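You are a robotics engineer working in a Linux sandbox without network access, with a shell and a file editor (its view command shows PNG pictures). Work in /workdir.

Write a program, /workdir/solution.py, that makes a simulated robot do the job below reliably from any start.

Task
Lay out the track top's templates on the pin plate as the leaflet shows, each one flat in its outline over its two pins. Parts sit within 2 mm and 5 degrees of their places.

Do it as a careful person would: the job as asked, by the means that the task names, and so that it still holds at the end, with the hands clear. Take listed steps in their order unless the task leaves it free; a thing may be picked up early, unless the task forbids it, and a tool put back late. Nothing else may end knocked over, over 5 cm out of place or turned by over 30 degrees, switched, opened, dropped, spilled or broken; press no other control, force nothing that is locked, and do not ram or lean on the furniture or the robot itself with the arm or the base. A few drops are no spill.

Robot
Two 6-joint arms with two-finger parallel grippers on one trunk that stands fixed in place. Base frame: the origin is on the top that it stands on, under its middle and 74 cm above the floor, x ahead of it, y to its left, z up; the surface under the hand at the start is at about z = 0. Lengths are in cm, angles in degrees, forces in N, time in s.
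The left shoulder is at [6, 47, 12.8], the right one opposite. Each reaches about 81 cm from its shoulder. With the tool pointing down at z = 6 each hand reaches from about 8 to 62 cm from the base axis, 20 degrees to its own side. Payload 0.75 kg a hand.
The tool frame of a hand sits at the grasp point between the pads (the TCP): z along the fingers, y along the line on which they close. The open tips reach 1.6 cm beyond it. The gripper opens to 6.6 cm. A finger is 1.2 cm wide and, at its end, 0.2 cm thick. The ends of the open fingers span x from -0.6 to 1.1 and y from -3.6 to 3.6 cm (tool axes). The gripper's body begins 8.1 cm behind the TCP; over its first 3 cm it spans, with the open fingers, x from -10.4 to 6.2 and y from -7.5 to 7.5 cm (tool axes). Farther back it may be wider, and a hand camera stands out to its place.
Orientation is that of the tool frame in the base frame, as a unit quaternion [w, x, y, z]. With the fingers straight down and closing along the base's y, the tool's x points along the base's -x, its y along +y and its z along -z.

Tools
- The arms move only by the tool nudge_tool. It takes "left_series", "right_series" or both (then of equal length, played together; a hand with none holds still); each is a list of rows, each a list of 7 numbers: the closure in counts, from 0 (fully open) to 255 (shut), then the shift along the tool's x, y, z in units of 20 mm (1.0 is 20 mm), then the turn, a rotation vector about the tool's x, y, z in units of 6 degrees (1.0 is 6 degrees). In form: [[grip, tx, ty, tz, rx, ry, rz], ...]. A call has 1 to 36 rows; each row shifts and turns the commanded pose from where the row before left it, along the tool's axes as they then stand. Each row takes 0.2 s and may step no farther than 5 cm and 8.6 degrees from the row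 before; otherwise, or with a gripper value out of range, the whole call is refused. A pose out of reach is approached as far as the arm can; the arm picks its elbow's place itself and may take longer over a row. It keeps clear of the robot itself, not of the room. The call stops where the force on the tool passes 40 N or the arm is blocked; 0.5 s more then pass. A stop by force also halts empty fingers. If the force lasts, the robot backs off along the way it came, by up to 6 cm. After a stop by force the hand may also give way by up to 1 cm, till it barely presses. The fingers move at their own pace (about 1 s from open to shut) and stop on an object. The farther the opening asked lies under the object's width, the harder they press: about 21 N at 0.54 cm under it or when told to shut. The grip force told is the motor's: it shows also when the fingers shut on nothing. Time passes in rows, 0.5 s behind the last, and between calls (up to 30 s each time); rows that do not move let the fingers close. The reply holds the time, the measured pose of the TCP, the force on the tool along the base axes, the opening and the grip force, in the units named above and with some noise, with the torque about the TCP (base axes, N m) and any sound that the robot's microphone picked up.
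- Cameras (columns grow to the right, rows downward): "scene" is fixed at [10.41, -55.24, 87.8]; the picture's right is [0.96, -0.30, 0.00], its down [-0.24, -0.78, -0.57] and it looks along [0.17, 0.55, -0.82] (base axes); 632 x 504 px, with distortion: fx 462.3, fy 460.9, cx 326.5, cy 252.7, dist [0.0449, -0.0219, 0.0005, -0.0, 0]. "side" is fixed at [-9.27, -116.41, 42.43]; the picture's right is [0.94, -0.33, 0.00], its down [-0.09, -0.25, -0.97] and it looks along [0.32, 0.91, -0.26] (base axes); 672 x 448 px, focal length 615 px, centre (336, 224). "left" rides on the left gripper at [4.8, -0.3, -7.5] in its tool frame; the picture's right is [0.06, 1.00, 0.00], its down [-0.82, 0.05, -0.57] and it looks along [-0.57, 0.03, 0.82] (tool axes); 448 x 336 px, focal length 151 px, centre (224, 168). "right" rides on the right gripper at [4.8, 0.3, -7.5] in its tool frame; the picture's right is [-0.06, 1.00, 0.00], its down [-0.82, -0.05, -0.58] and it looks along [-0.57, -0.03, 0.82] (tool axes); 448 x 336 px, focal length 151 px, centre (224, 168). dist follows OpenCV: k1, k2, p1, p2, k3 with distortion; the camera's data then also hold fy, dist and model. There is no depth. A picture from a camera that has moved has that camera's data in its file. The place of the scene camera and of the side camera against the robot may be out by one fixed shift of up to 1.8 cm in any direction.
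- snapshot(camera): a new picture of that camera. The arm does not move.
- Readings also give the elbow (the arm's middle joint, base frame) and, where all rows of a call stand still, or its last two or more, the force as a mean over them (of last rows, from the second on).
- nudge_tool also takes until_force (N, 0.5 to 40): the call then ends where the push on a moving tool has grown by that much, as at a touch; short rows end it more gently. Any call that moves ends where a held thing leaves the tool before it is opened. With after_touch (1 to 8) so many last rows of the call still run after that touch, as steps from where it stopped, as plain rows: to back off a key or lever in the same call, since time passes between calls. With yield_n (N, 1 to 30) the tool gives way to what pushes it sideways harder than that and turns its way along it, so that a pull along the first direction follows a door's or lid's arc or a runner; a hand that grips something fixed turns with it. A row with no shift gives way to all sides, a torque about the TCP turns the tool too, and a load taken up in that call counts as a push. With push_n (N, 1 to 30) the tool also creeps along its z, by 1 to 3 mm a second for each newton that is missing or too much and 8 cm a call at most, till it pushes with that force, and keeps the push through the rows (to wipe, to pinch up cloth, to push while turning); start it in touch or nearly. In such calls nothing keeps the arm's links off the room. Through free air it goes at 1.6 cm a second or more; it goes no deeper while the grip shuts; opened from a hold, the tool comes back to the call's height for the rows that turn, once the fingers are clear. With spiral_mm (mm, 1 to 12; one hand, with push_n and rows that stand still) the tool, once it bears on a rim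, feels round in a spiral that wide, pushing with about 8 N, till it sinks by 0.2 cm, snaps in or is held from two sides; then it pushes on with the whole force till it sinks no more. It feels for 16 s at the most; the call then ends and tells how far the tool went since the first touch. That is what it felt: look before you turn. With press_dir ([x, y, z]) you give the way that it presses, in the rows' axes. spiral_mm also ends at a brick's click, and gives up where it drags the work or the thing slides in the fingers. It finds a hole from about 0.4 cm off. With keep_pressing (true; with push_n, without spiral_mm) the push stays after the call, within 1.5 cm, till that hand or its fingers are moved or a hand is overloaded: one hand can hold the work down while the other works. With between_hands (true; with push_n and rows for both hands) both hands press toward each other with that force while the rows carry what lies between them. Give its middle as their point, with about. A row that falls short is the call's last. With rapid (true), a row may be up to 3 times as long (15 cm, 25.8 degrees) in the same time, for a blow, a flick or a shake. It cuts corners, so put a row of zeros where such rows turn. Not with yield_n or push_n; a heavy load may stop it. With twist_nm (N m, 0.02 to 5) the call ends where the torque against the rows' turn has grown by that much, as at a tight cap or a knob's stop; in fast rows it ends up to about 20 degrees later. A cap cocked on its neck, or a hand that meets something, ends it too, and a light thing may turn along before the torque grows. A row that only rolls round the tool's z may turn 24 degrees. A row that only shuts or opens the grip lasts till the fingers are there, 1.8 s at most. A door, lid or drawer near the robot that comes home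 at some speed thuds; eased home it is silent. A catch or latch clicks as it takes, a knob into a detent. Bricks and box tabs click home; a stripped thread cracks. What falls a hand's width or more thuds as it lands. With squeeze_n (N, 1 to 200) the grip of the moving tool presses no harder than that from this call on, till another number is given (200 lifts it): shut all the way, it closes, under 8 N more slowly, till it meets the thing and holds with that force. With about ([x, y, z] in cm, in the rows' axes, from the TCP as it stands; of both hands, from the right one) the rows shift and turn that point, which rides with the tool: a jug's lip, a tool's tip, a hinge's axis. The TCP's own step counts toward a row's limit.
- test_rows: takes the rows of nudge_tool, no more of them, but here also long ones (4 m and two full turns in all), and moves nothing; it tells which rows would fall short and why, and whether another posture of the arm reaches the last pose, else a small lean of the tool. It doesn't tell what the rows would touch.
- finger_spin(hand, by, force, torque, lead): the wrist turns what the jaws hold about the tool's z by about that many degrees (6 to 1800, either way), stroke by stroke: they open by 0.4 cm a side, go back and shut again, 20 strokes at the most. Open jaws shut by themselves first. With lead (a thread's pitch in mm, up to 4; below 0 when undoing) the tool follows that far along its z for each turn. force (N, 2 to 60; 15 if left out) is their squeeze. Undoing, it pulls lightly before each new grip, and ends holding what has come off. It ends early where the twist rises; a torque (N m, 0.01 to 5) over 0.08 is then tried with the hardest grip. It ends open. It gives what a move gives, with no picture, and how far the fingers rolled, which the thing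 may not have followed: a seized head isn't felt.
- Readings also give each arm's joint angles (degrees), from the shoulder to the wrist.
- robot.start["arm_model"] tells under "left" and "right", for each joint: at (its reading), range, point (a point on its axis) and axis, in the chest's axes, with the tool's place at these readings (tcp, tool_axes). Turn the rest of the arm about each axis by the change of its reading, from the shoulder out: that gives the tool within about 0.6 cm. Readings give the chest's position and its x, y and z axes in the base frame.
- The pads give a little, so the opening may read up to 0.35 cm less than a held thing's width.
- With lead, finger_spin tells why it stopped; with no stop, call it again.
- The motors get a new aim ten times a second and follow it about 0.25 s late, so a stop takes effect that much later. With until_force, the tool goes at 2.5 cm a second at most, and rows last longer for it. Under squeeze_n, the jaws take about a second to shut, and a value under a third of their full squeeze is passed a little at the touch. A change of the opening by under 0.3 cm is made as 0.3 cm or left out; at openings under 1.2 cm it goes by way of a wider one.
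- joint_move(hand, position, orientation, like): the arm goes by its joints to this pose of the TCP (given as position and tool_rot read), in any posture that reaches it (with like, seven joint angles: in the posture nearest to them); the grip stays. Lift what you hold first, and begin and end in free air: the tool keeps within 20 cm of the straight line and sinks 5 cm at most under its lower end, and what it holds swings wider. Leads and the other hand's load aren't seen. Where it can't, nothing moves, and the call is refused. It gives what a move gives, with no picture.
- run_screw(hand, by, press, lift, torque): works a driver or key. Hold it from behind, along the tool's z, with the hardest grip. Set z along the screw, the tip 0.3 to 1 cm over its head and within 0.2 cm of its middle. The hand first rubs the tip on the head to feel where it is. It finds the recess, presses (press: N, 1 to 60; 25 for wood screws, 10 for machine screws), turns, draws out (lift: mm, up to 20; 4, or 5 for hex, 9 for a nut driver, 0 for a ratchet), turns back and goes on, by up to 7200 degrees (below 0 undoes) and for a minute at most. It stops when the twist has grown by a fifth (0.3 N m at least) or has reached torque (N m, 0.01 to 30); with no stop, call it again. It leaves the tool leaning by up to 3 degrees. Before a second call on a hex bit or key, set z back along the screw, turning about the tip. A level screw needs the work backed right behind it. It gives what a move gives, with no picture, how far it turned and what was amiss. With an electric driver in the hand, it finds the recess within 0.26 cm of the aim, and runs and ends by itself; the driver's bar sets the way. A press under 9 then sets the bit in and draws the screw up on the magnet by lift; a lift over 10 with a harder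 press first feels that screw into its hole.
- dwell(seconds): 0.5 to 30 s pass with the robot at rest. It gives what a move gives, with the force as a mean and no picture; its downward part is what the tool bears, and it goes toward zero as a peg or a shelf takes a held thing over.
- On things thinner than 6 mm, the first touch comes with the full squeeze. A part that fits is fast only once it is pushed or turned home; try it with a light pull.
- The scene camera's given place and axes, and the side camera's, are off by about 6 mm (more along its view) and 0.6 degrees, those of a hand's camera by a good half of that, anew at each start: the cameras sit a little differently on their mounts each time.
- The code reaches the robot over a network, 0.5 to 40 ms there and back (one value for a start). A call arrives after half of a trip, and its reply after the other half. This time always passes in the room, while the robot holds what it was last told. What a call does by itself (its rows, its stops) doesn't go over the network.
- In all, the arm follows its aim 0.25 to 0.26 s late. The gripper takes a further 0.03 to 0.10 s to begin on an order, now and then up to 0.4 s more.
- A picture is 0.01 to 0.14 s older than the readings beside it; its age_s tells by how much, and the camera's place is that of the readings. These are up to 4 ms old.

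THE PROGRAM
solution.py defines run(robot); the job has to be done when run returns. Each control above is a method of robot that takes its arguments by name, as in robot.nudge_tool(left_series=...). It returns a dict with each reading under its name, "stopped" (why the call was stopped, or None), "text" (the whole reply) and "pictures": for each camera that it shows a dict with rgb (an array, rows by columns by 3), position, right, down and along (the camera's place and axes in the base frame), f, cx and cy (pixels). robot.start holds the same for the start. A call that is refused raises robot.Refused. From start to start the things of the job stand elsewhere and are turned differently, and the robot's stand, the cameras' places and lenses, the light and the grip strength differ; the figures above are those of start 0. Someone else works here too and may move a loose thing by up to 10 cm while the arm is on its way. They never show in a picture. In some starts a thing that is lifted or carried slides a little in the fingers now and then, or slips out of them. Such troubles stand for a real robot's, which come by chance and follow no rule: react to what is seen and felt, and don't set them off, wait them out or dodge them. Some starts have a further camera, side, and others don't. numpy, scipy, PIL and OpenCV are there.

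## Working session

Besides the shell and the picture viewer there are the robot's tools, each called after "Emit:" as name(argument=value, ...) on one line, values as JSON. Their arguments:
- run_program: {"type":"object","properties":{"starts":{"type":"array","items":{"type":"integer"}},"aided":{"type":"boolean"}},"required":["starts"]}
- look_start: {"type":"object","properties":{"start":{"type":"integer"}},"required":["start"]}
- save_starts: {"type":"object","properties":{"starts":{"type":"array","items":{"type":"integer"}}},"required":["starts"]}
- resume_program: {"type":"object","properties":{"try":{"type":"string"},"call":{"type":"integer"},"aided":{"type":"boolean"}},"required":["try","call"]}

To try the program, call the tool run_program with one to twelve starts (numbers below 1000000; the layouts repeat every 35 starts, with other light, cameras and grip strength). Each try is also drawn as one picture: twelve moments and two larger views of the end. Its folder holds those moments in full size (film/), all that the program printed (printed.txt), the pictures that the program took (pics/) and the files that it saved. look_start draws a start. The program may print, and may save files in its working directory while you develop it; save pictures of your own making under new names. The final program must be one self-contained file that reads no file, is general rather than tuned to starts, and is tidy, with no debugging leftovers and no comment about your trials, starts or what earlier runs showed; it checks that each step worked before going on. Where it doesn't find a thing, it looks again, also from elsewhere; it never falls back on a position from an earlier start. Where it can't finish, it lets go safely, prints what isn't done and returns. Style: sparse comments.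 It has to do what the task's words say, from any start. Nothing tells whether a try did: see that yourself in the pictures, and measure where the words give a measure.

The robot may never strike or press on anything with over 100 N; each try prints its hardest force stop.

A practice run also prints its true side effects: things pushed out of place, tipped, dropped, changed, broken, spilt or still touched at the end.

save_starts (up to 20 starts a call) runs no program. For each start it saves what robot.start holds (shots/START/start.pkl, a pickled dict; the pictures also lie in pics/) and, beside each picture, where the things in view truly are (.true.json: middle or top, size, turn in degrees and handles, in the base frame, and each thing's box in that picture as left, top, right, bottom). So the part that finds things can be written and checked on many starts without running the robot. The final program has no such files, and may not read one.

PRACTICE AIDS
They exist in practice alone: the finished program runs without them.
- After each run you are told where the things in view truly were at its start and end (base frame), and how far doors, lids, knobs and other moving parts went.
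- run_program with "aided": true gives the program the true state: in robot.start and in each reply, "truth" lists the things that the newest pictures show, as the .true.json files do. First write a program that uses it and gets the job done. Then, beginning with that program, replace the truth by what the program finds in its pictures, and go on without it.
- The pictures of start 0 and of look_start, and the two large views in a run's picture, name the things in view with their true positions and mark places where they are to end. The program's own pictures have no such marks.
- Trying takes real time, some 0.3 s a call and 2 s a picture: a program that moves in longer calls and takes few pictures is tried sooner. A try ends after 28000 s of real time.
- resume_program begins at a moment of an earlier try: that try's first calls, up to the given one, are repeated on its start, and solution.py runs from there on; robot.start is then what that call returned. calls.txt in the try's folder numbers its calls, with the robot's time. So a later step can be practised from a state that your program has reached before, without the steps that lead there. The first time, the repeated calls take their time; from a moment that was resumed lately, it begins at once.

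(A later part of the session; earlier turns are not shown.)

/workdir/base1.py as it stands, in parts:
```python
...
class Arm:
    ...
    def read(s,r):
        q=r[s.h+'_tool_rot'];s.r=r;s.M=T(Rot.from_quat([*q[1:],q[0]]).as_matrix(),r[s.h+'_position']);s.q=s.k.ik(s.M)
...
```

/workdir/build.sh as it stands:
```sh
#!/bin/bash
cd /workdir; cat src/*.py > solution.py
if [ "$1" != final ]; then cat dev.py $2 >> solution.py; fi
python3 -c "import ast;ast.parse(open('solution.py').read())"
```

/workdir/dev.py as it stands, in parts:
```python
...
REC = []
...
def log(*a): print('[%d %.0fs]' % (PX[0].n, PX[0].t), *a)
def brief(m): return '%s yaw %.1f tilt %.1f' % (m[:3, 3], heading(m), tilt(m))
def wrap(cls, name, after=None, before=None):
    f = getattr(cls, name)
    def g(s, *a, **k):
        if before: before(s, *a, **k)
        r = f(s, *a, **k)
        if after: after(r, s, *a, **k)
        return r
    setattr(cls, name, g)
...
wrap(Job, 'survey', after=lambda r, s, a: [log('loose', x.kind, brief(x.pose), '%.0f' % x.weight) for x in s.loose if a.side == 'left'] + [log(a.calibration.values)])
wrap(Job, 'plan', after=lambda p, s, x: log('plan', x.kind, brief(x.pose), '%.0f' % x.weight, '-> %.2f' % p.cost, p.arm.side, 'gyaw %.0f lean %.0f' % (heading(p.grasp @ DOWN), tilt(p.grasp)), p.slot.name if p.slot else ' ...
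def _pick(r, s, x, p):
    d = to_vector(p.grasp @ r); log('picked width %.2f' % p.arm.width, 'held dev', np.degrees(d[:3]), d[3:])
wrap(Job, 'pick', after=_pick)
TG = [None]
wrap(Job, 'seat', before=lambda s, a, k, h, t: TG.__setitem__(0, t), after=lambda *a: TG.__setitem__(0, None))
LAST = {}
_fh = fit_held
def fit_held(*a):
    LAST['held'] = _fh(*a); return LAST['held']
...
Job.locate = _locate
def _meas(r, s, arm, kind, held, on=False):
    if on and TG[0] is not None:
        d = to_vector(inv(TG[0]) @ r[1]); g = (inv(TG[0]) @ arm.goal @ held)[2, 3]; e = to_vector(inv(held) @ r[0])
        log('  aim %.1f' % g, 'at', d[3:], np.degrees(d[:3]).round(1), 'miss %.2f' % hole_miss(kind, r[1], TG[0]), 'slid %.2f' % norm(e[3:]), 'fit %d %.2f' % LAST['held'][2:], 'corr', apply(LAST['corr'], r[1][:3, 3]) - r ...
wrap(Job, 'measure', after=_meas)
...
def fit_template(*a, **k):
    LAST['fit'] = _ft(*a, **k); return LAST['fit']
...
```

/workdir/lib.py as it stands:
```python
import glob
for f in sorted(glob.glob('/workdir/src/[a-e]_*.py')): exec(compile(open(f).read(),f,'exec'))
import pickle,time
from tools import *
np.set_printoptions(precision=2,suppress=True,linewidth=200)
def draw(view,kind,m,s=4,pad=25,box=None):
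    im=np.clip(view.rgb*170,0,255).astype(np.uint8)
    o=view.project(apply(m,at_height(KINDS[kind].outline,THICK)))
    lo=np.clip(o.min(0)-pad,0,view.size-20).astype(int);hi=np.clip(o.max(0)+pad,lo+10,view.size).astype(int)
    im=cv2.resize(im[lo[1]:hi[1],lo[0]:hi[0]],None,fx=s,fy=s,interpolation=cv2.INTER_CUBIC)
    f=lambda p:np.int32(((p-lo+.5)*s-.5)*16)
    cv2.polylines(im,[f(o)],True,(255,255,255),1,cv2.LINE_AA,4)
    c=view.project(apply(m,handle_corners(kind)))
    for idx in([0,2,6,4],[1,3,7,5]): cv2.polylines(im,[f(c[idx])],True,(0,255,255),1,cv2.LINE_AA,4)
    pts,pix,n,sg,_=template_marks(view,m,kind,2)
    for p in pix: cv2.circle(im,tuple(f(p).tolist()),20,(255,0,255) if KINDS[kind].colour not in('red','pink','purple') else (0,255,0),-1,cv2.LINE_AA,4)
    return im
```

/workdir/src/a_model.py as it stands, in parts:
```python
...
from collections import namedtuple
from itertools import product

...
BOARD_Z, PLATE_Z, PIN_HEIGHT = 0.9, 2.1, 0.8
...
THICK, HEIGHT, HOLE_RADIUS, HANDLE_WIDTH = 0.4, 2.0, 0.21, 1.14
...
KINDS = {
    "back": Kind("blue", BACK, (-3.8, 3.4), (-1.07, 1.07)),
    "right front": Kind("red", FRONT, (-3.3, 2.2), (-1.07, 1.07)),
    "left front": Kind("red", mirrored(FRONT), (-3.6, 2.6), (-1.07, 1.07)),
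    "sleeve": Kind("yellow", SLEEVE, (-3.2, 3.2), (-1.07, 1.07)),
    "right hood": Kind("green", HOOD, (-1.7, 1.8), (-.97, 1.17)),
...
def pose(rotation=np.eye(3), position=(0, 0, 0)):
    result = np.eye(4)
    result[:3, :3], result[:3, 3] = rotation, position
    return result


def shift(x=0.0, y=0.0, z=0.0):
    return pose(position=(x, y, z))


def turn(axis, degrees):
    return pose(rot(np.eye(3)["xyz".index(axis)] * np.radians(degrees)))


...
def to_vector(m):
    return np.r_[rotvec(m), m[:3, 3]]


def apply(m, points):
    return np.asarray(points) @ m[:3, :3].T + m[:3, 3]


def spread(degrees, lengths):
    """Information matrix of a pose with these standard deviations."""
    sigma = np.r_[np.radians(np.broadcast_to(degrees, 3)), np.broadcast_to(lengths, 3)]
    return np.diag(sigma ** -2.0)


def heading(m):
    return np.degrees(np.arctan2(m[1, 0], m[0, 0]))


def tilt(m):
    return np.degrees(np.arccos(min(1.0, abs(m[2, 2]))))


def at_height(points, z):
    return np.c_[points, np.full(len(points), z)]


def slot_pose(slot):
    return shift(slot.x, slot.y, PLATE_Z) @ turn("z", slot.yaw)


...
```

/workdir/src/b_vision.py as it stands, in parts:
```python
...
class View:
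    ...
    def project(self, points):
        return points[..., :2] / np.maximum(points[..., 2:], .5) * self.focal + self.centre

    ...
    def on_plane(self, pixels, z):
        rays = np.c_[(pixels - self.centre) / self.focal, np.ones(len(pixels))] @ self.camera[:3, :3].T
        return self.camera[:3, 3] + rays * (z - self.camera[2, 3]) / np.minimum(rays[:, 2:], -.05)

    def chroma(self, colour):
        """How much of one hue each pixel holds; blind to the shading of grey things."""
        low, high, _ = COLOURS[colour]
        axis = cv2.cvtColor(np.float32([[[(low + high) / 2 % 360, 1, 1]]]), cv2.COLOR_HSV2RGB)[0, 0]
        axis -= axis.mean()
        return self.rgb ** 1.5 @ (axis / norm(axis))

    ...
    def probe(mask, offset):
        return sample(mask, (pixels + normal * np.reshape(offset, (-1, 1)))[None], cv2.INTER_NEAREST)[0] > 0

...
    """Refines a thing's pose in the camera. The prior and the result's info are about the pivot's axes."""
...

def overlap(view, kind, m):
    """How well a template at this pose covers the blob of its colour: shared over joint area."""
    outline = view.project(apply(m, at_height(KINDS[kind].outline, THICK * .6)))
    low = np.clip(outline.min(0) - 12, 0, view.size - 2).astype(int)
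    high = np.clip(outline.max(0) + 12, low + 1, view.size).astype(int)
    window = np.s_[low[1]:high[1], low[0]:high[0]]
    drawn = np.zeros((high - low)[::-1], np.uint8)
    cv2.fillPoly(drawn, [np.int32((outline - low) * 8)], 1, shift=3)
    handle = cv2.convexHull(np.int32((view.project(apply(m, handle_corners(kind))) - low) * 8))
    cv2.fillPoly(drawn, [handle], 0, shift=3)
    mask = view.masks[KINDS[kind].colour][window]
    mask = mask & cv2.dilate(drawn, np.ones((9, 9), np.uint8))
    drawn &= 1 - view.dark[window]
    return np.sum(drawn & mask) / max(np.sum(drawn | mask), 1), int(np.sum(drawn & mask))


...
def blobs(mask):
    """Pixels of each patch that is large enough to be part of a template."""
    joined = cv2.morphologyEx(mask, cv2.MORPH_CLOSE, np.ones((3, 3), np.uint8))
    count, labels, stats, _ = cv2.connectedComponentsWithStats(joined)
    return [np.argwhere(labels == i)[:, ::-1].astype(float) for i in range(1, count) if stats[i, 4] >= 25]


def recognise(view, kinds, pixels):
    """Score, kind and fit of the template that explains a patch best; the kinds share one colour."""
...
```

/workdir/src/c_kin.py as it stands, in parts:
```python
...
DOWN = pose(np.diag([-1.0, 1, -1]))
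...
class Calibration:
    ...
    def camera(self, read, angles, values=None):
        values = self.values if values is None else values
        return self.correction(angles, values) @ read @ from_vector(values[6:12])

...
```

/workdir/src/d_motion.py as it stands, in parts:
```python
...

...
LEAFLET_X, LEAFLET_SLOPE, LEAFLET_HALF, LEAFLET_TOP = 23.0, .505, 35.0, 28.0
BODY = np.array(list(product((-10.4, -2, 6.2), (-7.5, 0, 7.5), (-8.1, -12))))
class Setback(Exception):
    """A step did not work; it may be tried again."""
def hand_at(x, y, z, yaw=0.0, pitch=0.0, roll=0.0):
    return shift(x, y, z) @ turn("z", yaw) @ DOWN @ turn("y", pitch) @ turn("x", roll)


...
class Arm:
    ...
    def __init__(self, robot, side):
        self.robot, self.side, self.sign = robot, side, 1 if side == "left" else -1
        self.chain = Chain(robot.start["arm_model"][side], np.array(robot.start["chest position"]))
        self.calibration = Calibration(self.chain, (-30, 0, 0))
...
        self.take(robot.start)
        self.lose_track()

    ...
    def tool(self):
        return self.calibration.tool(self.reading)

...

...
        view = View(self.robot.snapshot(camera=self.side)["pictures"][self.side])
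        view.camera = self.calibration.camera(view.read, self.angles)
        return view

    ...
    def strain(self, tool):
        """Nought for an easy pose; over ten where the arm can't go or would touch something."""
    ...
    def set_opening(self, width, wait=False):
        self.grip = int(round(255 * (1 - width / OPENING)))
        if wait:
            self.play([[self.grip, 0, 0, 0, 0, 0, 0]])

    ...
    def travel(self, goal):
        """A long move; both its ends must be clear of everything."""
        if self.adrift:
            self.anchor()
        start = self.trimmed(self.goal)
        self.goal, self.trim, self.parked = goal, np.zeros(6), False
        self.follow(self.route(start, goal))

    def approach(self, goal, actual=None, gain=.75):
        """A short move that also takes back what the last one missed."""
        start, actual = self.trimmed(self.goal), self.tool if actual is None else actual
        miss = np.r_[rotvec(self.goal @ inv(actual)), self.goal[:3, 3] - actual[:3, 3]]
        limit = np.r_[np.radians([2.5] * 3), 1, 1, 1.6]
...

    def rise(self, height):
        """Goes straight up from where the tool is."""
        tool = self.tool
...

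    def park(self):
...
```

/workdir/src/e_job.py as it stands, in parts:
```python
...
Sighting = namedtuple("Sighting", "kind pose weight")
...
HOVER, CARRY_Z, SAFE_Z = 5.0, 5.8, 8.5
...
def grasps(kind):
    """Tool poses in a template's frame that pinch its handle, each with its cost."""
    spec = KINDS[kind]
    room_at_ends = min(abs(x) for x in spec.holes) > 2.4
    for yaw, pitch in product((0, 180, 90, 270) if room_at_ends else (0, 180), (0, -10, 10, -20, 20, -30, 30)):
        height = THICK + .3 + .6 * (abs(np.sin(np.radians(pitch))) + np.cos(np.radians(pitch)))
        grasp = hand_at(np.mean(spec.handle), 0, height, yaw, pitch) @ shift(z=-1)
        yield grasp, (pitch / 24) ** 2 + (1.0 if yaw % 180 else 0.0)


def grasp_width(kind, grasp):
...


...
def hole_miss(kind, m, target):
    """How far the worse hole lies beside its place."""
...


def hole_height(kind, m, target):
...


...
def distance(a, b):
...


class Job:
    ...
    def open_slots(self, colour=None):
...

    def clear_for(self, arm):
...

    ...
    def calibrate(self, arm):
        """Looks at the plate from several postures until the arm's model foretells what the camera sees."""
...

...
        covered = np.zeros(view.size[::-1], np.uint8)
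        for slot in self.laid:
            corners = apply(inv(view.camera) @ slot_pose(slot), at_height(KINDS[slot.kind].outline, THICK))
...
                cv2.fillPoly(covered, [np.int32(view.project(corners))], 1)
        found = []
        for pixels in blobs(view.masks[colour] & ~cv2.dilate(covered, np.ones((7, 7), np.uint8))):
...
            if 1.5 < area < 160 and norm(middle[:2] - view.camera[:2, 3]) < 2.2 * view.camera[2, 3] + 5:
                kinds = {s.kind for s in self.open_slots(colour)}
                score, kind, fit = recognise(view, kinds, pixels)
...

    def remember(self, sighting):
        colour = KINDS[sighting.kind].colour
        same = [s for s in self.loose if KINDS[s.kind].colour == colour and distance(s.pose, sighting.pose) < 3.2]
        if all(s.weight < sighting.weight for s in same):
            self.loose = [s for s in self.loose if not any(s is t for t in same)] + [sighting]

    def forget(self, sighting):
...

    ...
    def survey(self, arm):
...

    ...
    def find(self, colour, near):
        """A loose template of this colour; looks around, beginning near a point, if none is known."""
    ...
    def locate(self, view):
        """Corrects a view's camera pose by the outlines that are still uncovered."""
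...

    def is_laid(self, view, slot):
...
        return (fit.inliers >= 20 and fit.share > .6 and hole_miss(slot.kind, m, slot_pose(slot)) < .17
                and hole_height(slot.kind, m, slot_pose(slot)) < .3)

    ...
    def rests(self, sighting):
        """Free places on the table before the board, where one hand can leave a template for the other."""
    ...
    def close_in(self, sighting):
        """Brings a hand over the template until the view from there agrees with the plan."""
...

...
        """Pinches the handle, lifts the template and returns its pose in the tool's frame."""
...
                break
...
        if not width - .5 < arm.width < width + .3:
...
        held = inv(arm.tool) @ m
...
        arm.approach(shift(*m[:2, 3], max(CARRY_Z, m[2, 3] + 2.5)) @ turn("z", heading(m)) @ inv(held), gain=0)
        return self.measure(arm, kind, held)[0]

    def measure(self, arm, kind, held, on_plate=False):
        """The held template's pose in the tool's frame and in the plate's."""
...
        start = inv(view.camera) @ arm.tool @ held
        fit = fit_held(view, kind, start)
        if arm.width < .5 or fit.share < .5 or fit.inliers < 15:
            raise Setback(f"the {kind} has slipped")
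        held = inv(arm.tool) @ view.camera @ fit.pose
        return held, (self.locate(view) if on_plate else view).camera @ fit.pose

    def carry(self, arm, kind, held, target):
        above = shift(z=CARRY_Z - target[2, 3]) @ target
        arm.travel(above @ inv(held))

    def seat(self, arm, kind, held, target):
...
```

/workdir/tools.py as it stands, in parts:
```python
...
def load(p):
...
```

View /workdir/v/a.png

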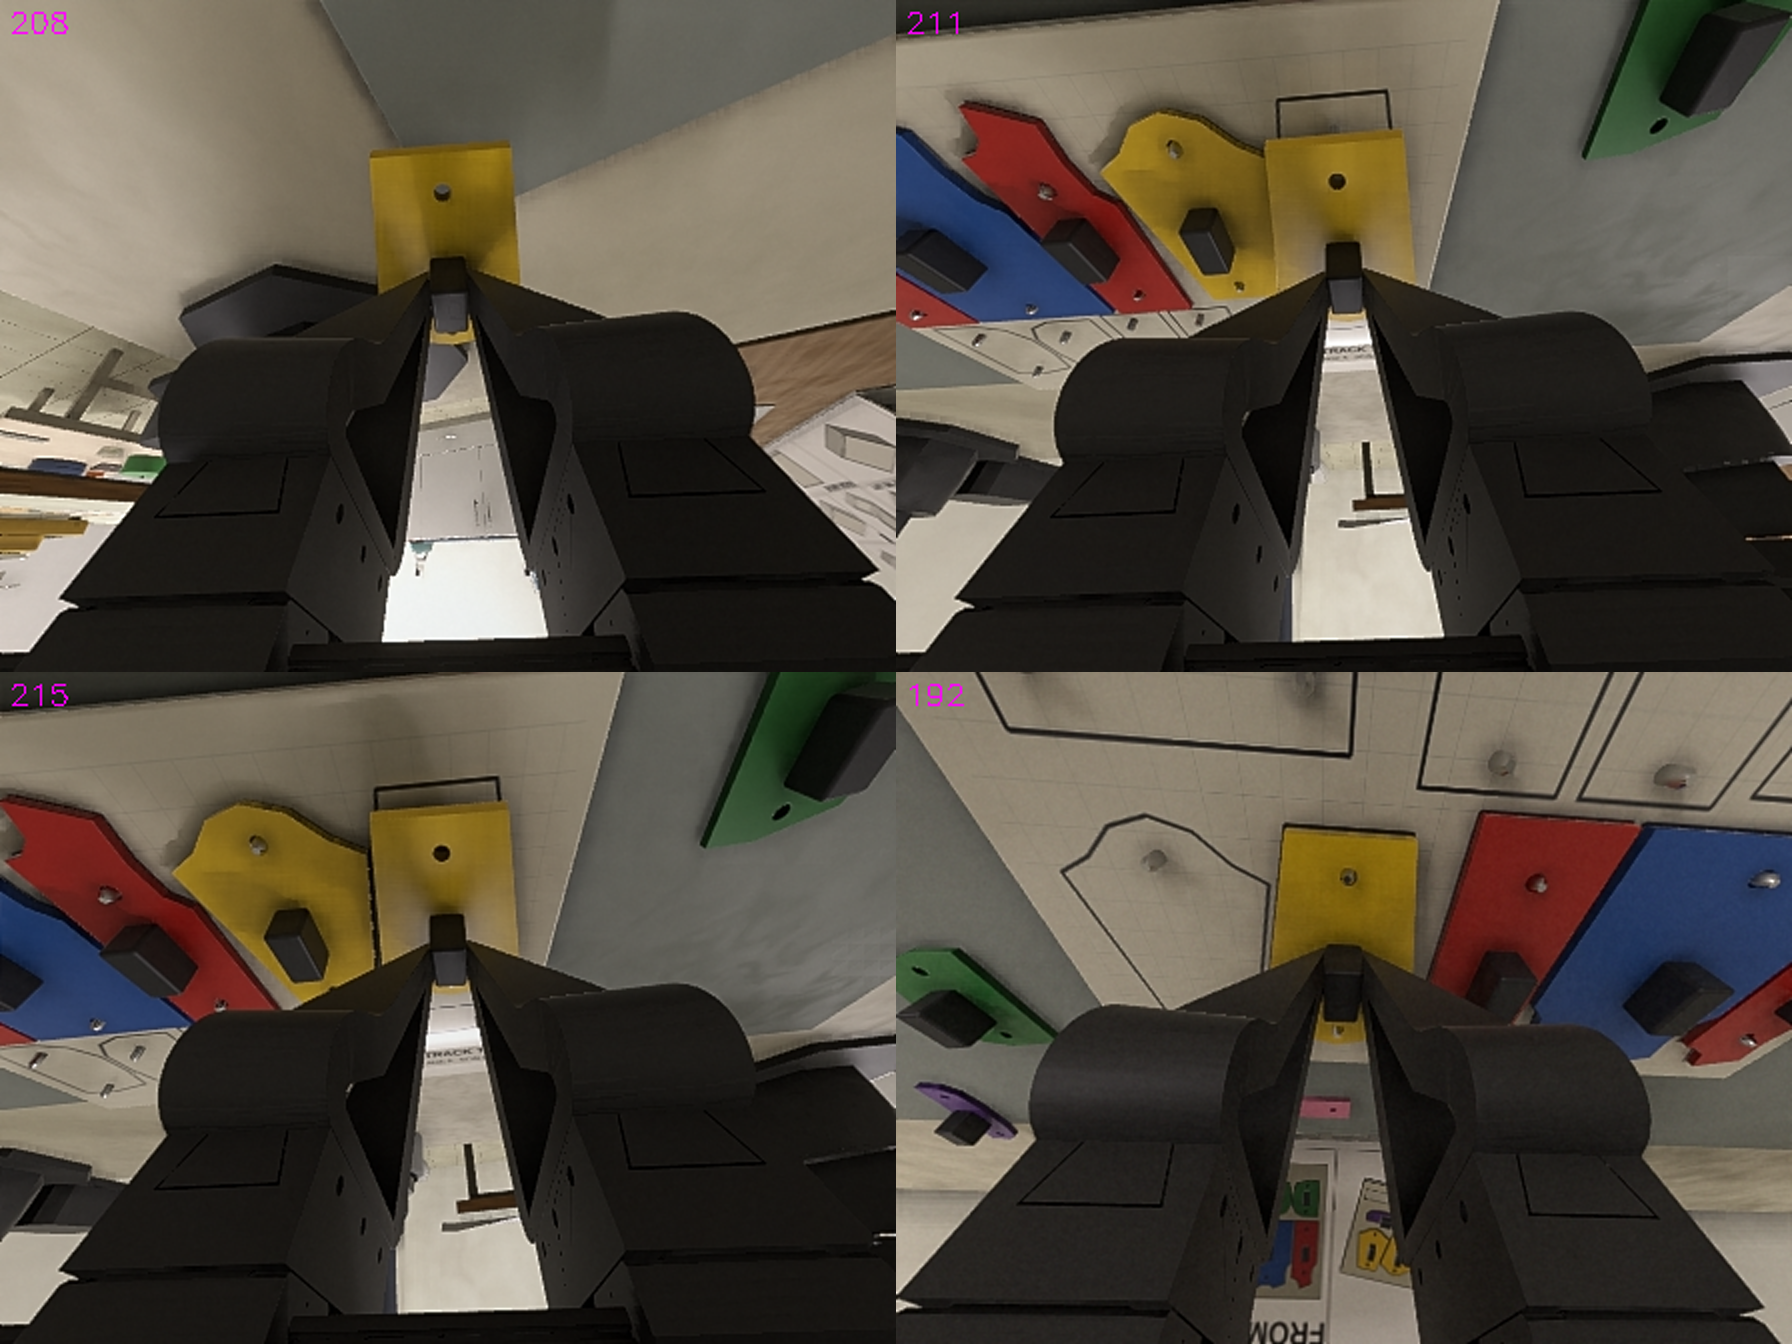

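```bash
cd /workdir && python3 - <<'EOF'
import pickle,json,glob,numpy as np
X=[]
for s in range(35):
    T={}
    for f in glob.glob(f'shots/{s}/pics/*.true.json'):
        for t in json.load(open(f))['things']: T[t['name'],tuple(t['centre'])]=t
    p=[t for t in T.values() if t['name']=='pin plate'][0]['centre'];l=[t for t in T.values() if 'leaflet' in t['name']][0]
    for t in T.values():
        if 'template' in t['name']: X.append((t['centre'][0]-p[0],t['centre'][1]-p[1],s,t['name'],t['tilt'],t['centre'][1]-l['centre'][1]))
print([(round(x[0],1),round(x[1],1),x[2],x[3][:-9],x[4],round(x[5])) for x in sorted(X)[::-1][:25]])
print([(round(x[0],1),round(x[1],1),x[2],x[3][:-9],x[4]) for x in sorted(X)[:15]])
print([(round(x[0],1),round(x[1],1),x[2],x[3][:-9],x[4]) for x in sorted(X,key=lambda x:-x[4])[:15]])
EOF
sed -n '/^def template_marks/,/^def fit_pose/p' src/b_vision.py
```

```text
[(22.9, -28.8, 24, 'collar', 0, -30), (22.7, -34.2, 1, 'pocket', 16, -37), (22.5, 37.1, 29, 'pocket', 19, 37), (22.5, -29.7, 6, 'collar', 0, -30), (22.4, 40.7, 27, 'right hood', 11, 41), (22.4, 38.5, 26, 'pocket', 18, 41), (22.4, -30.8, 13, 'collar', 27, -31), (22.3, 37.2, 5, 'pocket', 18, 37), (22.3, 25.0, 16, 'pocket', 20, 25), (22.1, 29.9, 22, 'right hood', 18, 30), (22.1, -31.4, 32, 'collar', 17, -31), (22.0, 35.3, 6, 'pocket', 19, 35), (21.7, 32.9, 30, 'pocket', 23, 33), (21.7, 28.6, 33, 'pocket', 25, 29), (21.2, -31.9, 4, 'collar', 0, -32), (20.8, 32.6, 12, 'pocket', 0, 31), (20.5, -32.2, 26, 'collar', 0, -30), (20.4, 8.2, 33, 'hem band', 0, 8), (20.1, 27.8, 19, 'pocket', 0, 26), (20.1, -9.8, 12, 'hem band', 0, -12), (20.0, -34.1, 10, 'collar', 0, -34), (19.8, 30.3, 32, 'pocket', 0, 30), (19.8, -32.9, 27, 'collar', 0, -33), (19.6, 36.7, 22, 'pocket', 0, 37), (19.6, 29.3, 1, 'pocket',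 0, 26)]
[(-23.1, -12.4, 18, 'left front', 0), (-23.1, 19.4, 33, 'right front', 0), (-20.5, -22.2, 28, 'left front', 0), (-16.4, -10.1, 33, 'left front', 0), (-14.4, 22.3, 28, 'back', 6), (-14.4, 23.8, 12, 'back', 6), (-14.1, 28.9, 24, 'back', 7), (-13.3, -21.3, 12, 'left front', 7), (-13.3, 24.1, 21, 'back', 7), (-13.2, 23.9, 22, 'right front', 11), (-13.0, -34.9, 20, 'left front', 13), (-12.8, -31.9, 5, 'sleeve', 10), (-12.5, -34.1, 7, 'sleeve', 9), (-12.3, 35.6, 10, 'right front', 11), (-12.2, -36.2, 8, 'sleeve', 9)]
[(7.8, -40.2, 2, 'collar', 27), (22.4, -30.8, 13, 'collar', 27), (2.8, -39.8, 15, 'pocket', 26), (11.5, -40.3, 12, 'collar', 25), (21.7, 28.6, 33, 'pocket', 25), (21.7, 32.9, 30, 'pocket', 23), (10.9, -39.7, 33, 'pocket', 23), (8.9, -39.8, 17, 'pocket', 21), (22.3, 25.0, 16, 'pocket', 20), (11.2, -40.2, 25, 'pocket', 20), (22.0, 35.3, 6, 'pocket', 19), (18.1, 39.9, 15, 'pocket', 19), (19.5, 40.0, 23, 'pocket', 19), (22.5, 37.1, 29, 'pocket', 19), (22.3, 37.2, 5, 'pocket', 18)]
def template_marks(view, m, kind, reach, held=False):
    """Where a template's edges lie in the picture, in the form of line_marks."""
    colour = KINDS[kind].colour
    points, directions, sigma, group = template_edges(kind, inv(m)[:3, 3], held)
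    pixels, normal, offsets, profiles, ok = view.across(view.chroma(colour), m, points, directions, reach + 1.5)

    def probe(mask, offset):
        return sample(mask, (pixels + normal * np.reshape(offset, (-1, 1)))[None], cv2.INTER_NEAREST)[0] > 0

    fall = -np.gradient(cv2.GaussianBlur(profiles, (7, 1), 1.2), axis=1)
    found, offset = nearest_peak(fall[:, 1:-1], offsets[1:-1], np.maximum(.012, .4 * fall.max(1, keepdims=True)))
    rim = group == 0
    ok &= (group == 2) | ~probe(view.dark, -2.5)
    ok &= ~(rim & probe(view.dark, 3))
    beside_colour = rim & (probe(view.coloured, offset + 3) | probe(view.coloured, offset + 4.5))
    ok &= ~(beside_colour & ~probe(view.masks[colour], offset + 3))
    found &= ok & probe(view.masks[colour], offset - 2) & ~beside_colour
    found &= ~(rim & probe(view.dark, offset + 3))
    return points[found], (pixels + normal * offset[:, None])[found], normal[found], sigma[found], ok.sum()


def fit_pose(view, marks, start, pivot, prior, reaches):
```

```bash
cd /workdir && python3 - <<'EOF'
p='/workdir/src/b_vision.py';s=open(p).read()
a=s.index("    rim = group == 0\n");b=s.index("def fit_pose(")
s=s[:a]+'''    rim = group == 0
    ok &= (group == 2) | ~probe(view.dark, -2.5)
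    ok &= ~(rim & probe(view.dark, 3))
    found &= ok & probe(view.masks[colour], offset - 2)
    found &= ~(rim & (probe(view.dark, offset + 3) | probe(view.masks[colour], offset + 3)))
    beside_other = rim & probe(view.coloured, 3) & ~probe(view.masks[colour], 3)
    sigma = np.where(beside_other, 2 * sigma, sigma)
    return (points[found], (pixels + normal * offset[:, None])[found], normal[found], sigma[found],
            np.sum(found | (ok & ~beside_other)))


'''+s[b:]
s=s.replace('''    def chroma(self, colour):''','''    def without(self, slots, colour):
        """A copy that is blind where the templates of this colour lie in these slots."""
        covered = np.zeros_like(self.dark)
        for slot in slots:
            corners = apply(inv(self.camera) @ slot_pose(slot), at_height(KINDS[slot.kind].outline, THICK * .7))
            if KINDS[slot.kind].colour == colour and corners[:, 2].min() > 1:
                cv2.fillPoly(covered, [np.int32(self.project(corners))], 1)
        covered = cv2.dilate(covered, np.ones((5, 5), np.uint8))
        view = copy(self)
        view.dark, view.masks = self.dark | covered, {colour: self.masks[colour] & ~covered}
        return view

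    def chroma(self, colour):''')
a=s.index("def fit_held(");b=s.index("def overlap(")
s=s[:a]+'''def fit_held(view, kind, start, axis):
    """Fits a template that is pinched along this axis of its own; it may have slid or swung between the pads."""
    def rating(fit):
        return fit.share * overlap(view, kind, fit.pose)[0]

    best = fit_template(view, kind, start, spread(.4, .04), (3, 2, 1.5), True)
    pinched = np.arange(3) == axis
    loose = spread(np.where(pinched, 6, 1.2), np.where(pinched, .1, .35))
    fit = fit_template(view, kind, start, loose, (6, 5, 4, 3, 2, 1.5), True)
    best = fit if rating(fit) > rating(best) + .07 else best
    if rating(best) < .62:
        for swing, along, down in product((0, -14, 14, -28, 28), (0, -.5, .5), (0, -.6)):
            guess = (start @ shift(*np.insert([along], axis, 0), 1.2 + down) @ turn("xy"[axis], swing) @ shift(z=-1.2))
            fit = fit_template(view, kind, guess, loose, (6, 5, 4, 3, 2, 1.5), True)
            best = fit if rating(fit) > rating(best) + .04 else best
    return best, rating(best)


'''+s[b:]
s=s.replace('''    mask = mask & cv2.dilate(drawn, np.ones((9, 9), np.uint8))
''','''    mask = mask & cv2.dilate(drawn, np.ones((9, 9), np.uint8))
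''')
open(p,'w').write(s)
p='/workdir/src/a_model.py';s=open(p).read()
s=s.replace("from itertools","from copy import copy\nfrom itertools")
open(p,'w').write(s)

p='/workdir/src/e_job.py';s=open(p).read()
a=s.index("    def sight(self");b=s.index("    def remember(")
s=s[:a]+'''    def sight(self, view, colour):
        """The loose templates of a colour in this view."""
        view, found = view.without(self.laid, colour), []
        for pixels in blobs(view.masks[colour]):
            ground = view.on_plane(pixels, BOARD_Z)
            middle = np.median(ground, 0)
            area = cv2.contourArea(cv2.convexHull(np.float32(ground[:, :2])))
            near = norm(middle[:2] - view.camera[:2, 3]) < 2.2 * view.camera[2, 3] + 5
            if 1.5 < area < 160 and near and middle[0] < LEAFLET_X + 7:
                score, kind, fit = recognise(view, {s.kind for s in self.open_slots(colour)}, pixels)
                if score > .42 and fit.inliers >= 15:
                    found.append(Sighting(kind, view.camera @ fit.pose, score * fit.inliers))
        found.sort(key=lambda s: -s.weight)
        return [s for i, s in enumerate(found) if all(distance(s.pose, t.pose) > 3 for t in found[:i])]

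'''+s[b:]
s=s.replace('''        start = inv(view.camera) @ slot_pose(slot)
        fit = fit_template(view, slot.kind, start, spread((3, 3, 4), .3), (4, 3, 2, 2))''','''        view = view.without([s for s in self.laid if s != slot], KINDS[slot.kind].colour)
        fit = fit_template(view, slot.kind, inv(view.camera) @ slot_pose(slot), spread((3, 3, 4), .3), (4, 3, 2, 2))''')
a=s.index("    def pick(self");
s=s[:a]+'''    def pick(self, sighting, plan):
        """Pinches the handle and lifts the template."""
        arm, kind, m = plan.arm, sighting.kind, sighting.pose
        width = grasp_width(kind, plan.grasp)
        arm.set_opening(width + 2.2)
        arm.approach(m @ shift(z=2.2) @ plan.grasp)
        view = arm.look().without(self.laid, KINDS[kind].colour)
        fit = fit_template(view, kind, inv(view.camera) @ m, spread(1.5, .15), (4, 3, 2, 2))
        if fit.share < .55:
            raise Setback(f"the {kind} has moved")
        m = view.camera @ fit.pose
        for height in (1.0, .35, 0):
            arm.approach(m @ shift(z=height) @ plan.grasp)
        for _ in range(4):
            if np.all(abs((inv(m @ plan.grasp) @ arm.tool)[:3, 3]) < (.2, .15, .18)):
                break
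            arm.approach(m @ plan.grasp)
        arm.set_opening(0, wait=True)
        if not width - .4 < arm.width < width + .3:
            raise Setback(f"the fingers missed the {kind}")
        self.forget(sighting)
        arm.load = Load(kind, inv(arm.tool) @ m)
        arm.approach(shift(z=1.5) @ arm.tool, gain=0)
        arm.approach(arm.holding(shift(*m[:2, 3], max(CARRY_Z, m[2, 3] + 2.5)) @ turn("z", heading(m))), gain=0)
        self.measure(arm)

    def measure(self, arm):
        """Finds how the template sits in the fingers; returns its pose."""
        kind, held = arm.load
        if arm.width < .5:
            raise Setback(f"the {kind} has slipped out")
        view = arm.look()
        fit, rating = fit_held(view.without(self.laid, KINDS[kind].colour), kind, inv(view.camera) @ arm.tool @ held,
                               int(abs(held[1, 1]) > .7))
        if rating < .4 or fit.inliers < 12:
            raise Setback(f"the {kind} is not seen in the fingers")
        arm.load = Load(kind, inv(arm.tool) @ view.camera @ fit.pose)
        return self.locate(view).camera @ fit.pose

    def carry(self, arm, target):
        arm.travel(arm.holding(shift(z=CARRY_Z - target[2, 3]) @ target))

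    def seat(self, arm, target):
        """Lowers the holes onto the pins, steering by the camera, and presses the template home."""
        def lower(m, height, gain=.65):
            arm.approach(arm.holding(shift(z=height) @ target), arm.holding(m), gain)
            return self.measure(arm)

        kind = arm.load.kind
        m = lower(self.measure(arm), PIN_HEIGHT + 1.4)
        for _ in range(4):
            m = lower(m, PIN_HEIGHT + .75)
            for _ in range(10):
                m = lower(m, PIN_HEIGHT + .3)
                if hole_miss(kind, m, target) < .1 and hole_height(kind, m, target) < PIN_HEIGHT + .55:
                    break
            for height, gain in ((.4, .5), (-.1, 0), (-.5, 0), (-.9, 0)):
                m = lower(m, height, gain)
                if hole_height(kind, m, target) < .17:
                    return
        raise Setback(f"the {kind} does not go onto its pins")

    def set_down(self, arm, target):
        kind = arm.load.kind
        for height in (2.0, .8, .2, -.15):
            arm.approach(arm.holding(shift(z=height) @ target))
        for _ in range(3):
            if (arm.tool @ arm.load.pose)[2, 3] < target[2, 3] + .15:
                break
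            arm.approach(arm.goal)
        self.let_go(arm)
        self.remember(Sighting(kind, target, 1000))

    def let_go(self, arm):
        arm.set_opening(min(OPENING, max(arm.width, HANDLE_WIDTH) + 1.1), wait=True)
        arm.load = None
        arm.rise(arm.tool[2, 3] + 2.2)
        arm.set_opening(OPENING)
        arm.rise(SAFE_Z)

    def move_one(self, sighting):
        sighting, plan = self.close_in(sighting)
        arm = plan.arm
        self.pick(sighting, plan)
        self.carry(arm, plan.target)
        if plan.slot is None:
            self.measure(arm)
            self.set_down(arm, plan.target)
            return
        self.seat(arm, plan.target)
        self.let_go(arm)
        if not self.is_laid(self.locate(arm.look()), plan.slot):
            raise Setback(f"the {plan.slot.name} does not lie flat in its outline")
        self.laid.append(plan.slot)

    def recover(self, arm):
        """Empties the hand after a setback; what it still holds is set down before the board."""
        if arm.load and arm.width > .5:
            m = arm.tool @ arm.load.pose
            arm.rise(arm.tool[2, 3] + CARRY_Z + .5 - m[2, 3])
            rest = min(self.rests(Sighting(arm.load.kind, m, 0)), key=lambda r: arm.strain(arm.holding(r)))
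            self.carry(arm, rest)
            self.set_down(arm, rest)
        else:
            self.let_go(arm)

    def work(self):
        for arm in self.arms[::-1]:
            self.clear_for(arm)
            self.calibrate(arm)
            self.survey(arm)
        near = np.zeros(2)
        for _ in range(22):
            if not self.open_slots():
                break
            sighting = self.find(KINDS[self.open_slots()[0].kind].colour, near)
            if sighting is None:
                break
            try:
                self.move_one(sighting)
            except Setback as setback:
                print(setback)
                arm = next(a for a in self.arms if not a.parked)
                near = arm.tool[:2, 3]
                self.recover(arm)
        for arm in self.arms:
            arm.park()


def run(robot):
    job = Job(robot)
    job.work()
    print("not done:", [s.name for s in job.open_slots()])
'''
s=s.replace("height = THICK + .3 + .6","height = THICK + .38 + .6")
s=s.replace("yield grasp, (pitch / 24) ** 2 +","yield grasp, (pitch / (27 if pitch > 0 else 20)) ** 2 +")
open(p,'w').write(s)
p='/workdir/src/d_motion.py';s=open(p).read()
s=s.replace("self.grip, self.parked = 0, False","self.grip, self.load, self.parked = 0, None, False")
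s=s.replace('''OPENING = 6.6
''','''Load = namedtuple("Load", "kind pose")
OPENING = 6.6
''')
s=s.replace('''    def look(self):''','''    def holding(self, m):
        """The tool's pose that puts the held template at m."""
        return m @ inv(self.load.pose)

    def look(self):''')
open(p,'w').write(s)
p='/workdir/dev.py';s=open(p).read()
s=s.replace("d = to_vector(p.grasp @ r);","d = to_vector(p.grasp @ p.arm.load.pose);")
s=s.replace("lambda s, a, k, h, t: TG.__setitem__(0, t)","lambda s, a, t: TG.__setitem__(0, t)")
a=s.index("def _meas(");b=s.index("_ft = fit_template")
s=s[:a]+'''def _meas(r, s, arm):
    kind, held = LAST['load']; e = to_vector(inv(held) @ arm.load.pose); f, rating = LAST['held']
    slid = 'slid %.2f %.1f fit %d %.2f %.2f' % (norm(e[3:]), np.degrees(norm(e[:3])), f.inliers, f.share, rating)
    if TG[0] is not None:
        d = to_vector(inv(TG[0]) @ r); g = (inv(TG[0]) @ arm.goal @ held)[2, 3]
        log('  aim %.1f' % g, 'at', d[3:], np.degrees(d[:3]).round(1), 'miss %.2f' % hole_miss(kind, r, TG[0]), slid, 'corr', apply(LAST['corr'], r[:3, 3]) - r[:3, 3], 'F', REC[-2][2].get(arm.side + '_force'))
    else: log('  meas', slid)
wrap(Job, 'measure', after=_meas, before=lambda s, arm: LAST.__setitem__('load', arm.load))
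wrap(Job, 'recover', before=lambda s, arm: (TG.__setitem__(0, None), log('RECOVER', arm.side, arm.width, brief(arm.tool))))
'''+s[b:]
s=s.replace("'gyaw %.0f lean %.0f' % (heading(p.grasp @ DOWN), tilt(p.grasp))","'gyaw %.0f lean %.0f' % (heading(p.grasp @ DOWN), -np.degrees(np.arcsin(p.grasp[2, 0])))")
open(p,'w').write(s)
EOF
./build.sh; python3 -c "
from lib import *
for p in (12,-12):
    m=hand_at(0,0,0,0,p);print(p,apply(m,[4.8,0,-7.5]),np.degrees(np.arcsin(m[2,0])))
"
```

```text
12 [-3.14  0.    8.33] 12.000000000000002
-12 [-6.25  0.    6.34] -12.000000000000002
```

```bash
cd /workdir && sed -i 's/-np.degrees(np.arcsin(p.grasp\[2, 0\]))/np.degrees(np.arcsin(p.grasp[2, 0]))/' dev.py && ./build.sh
```

```text
(no output)
```

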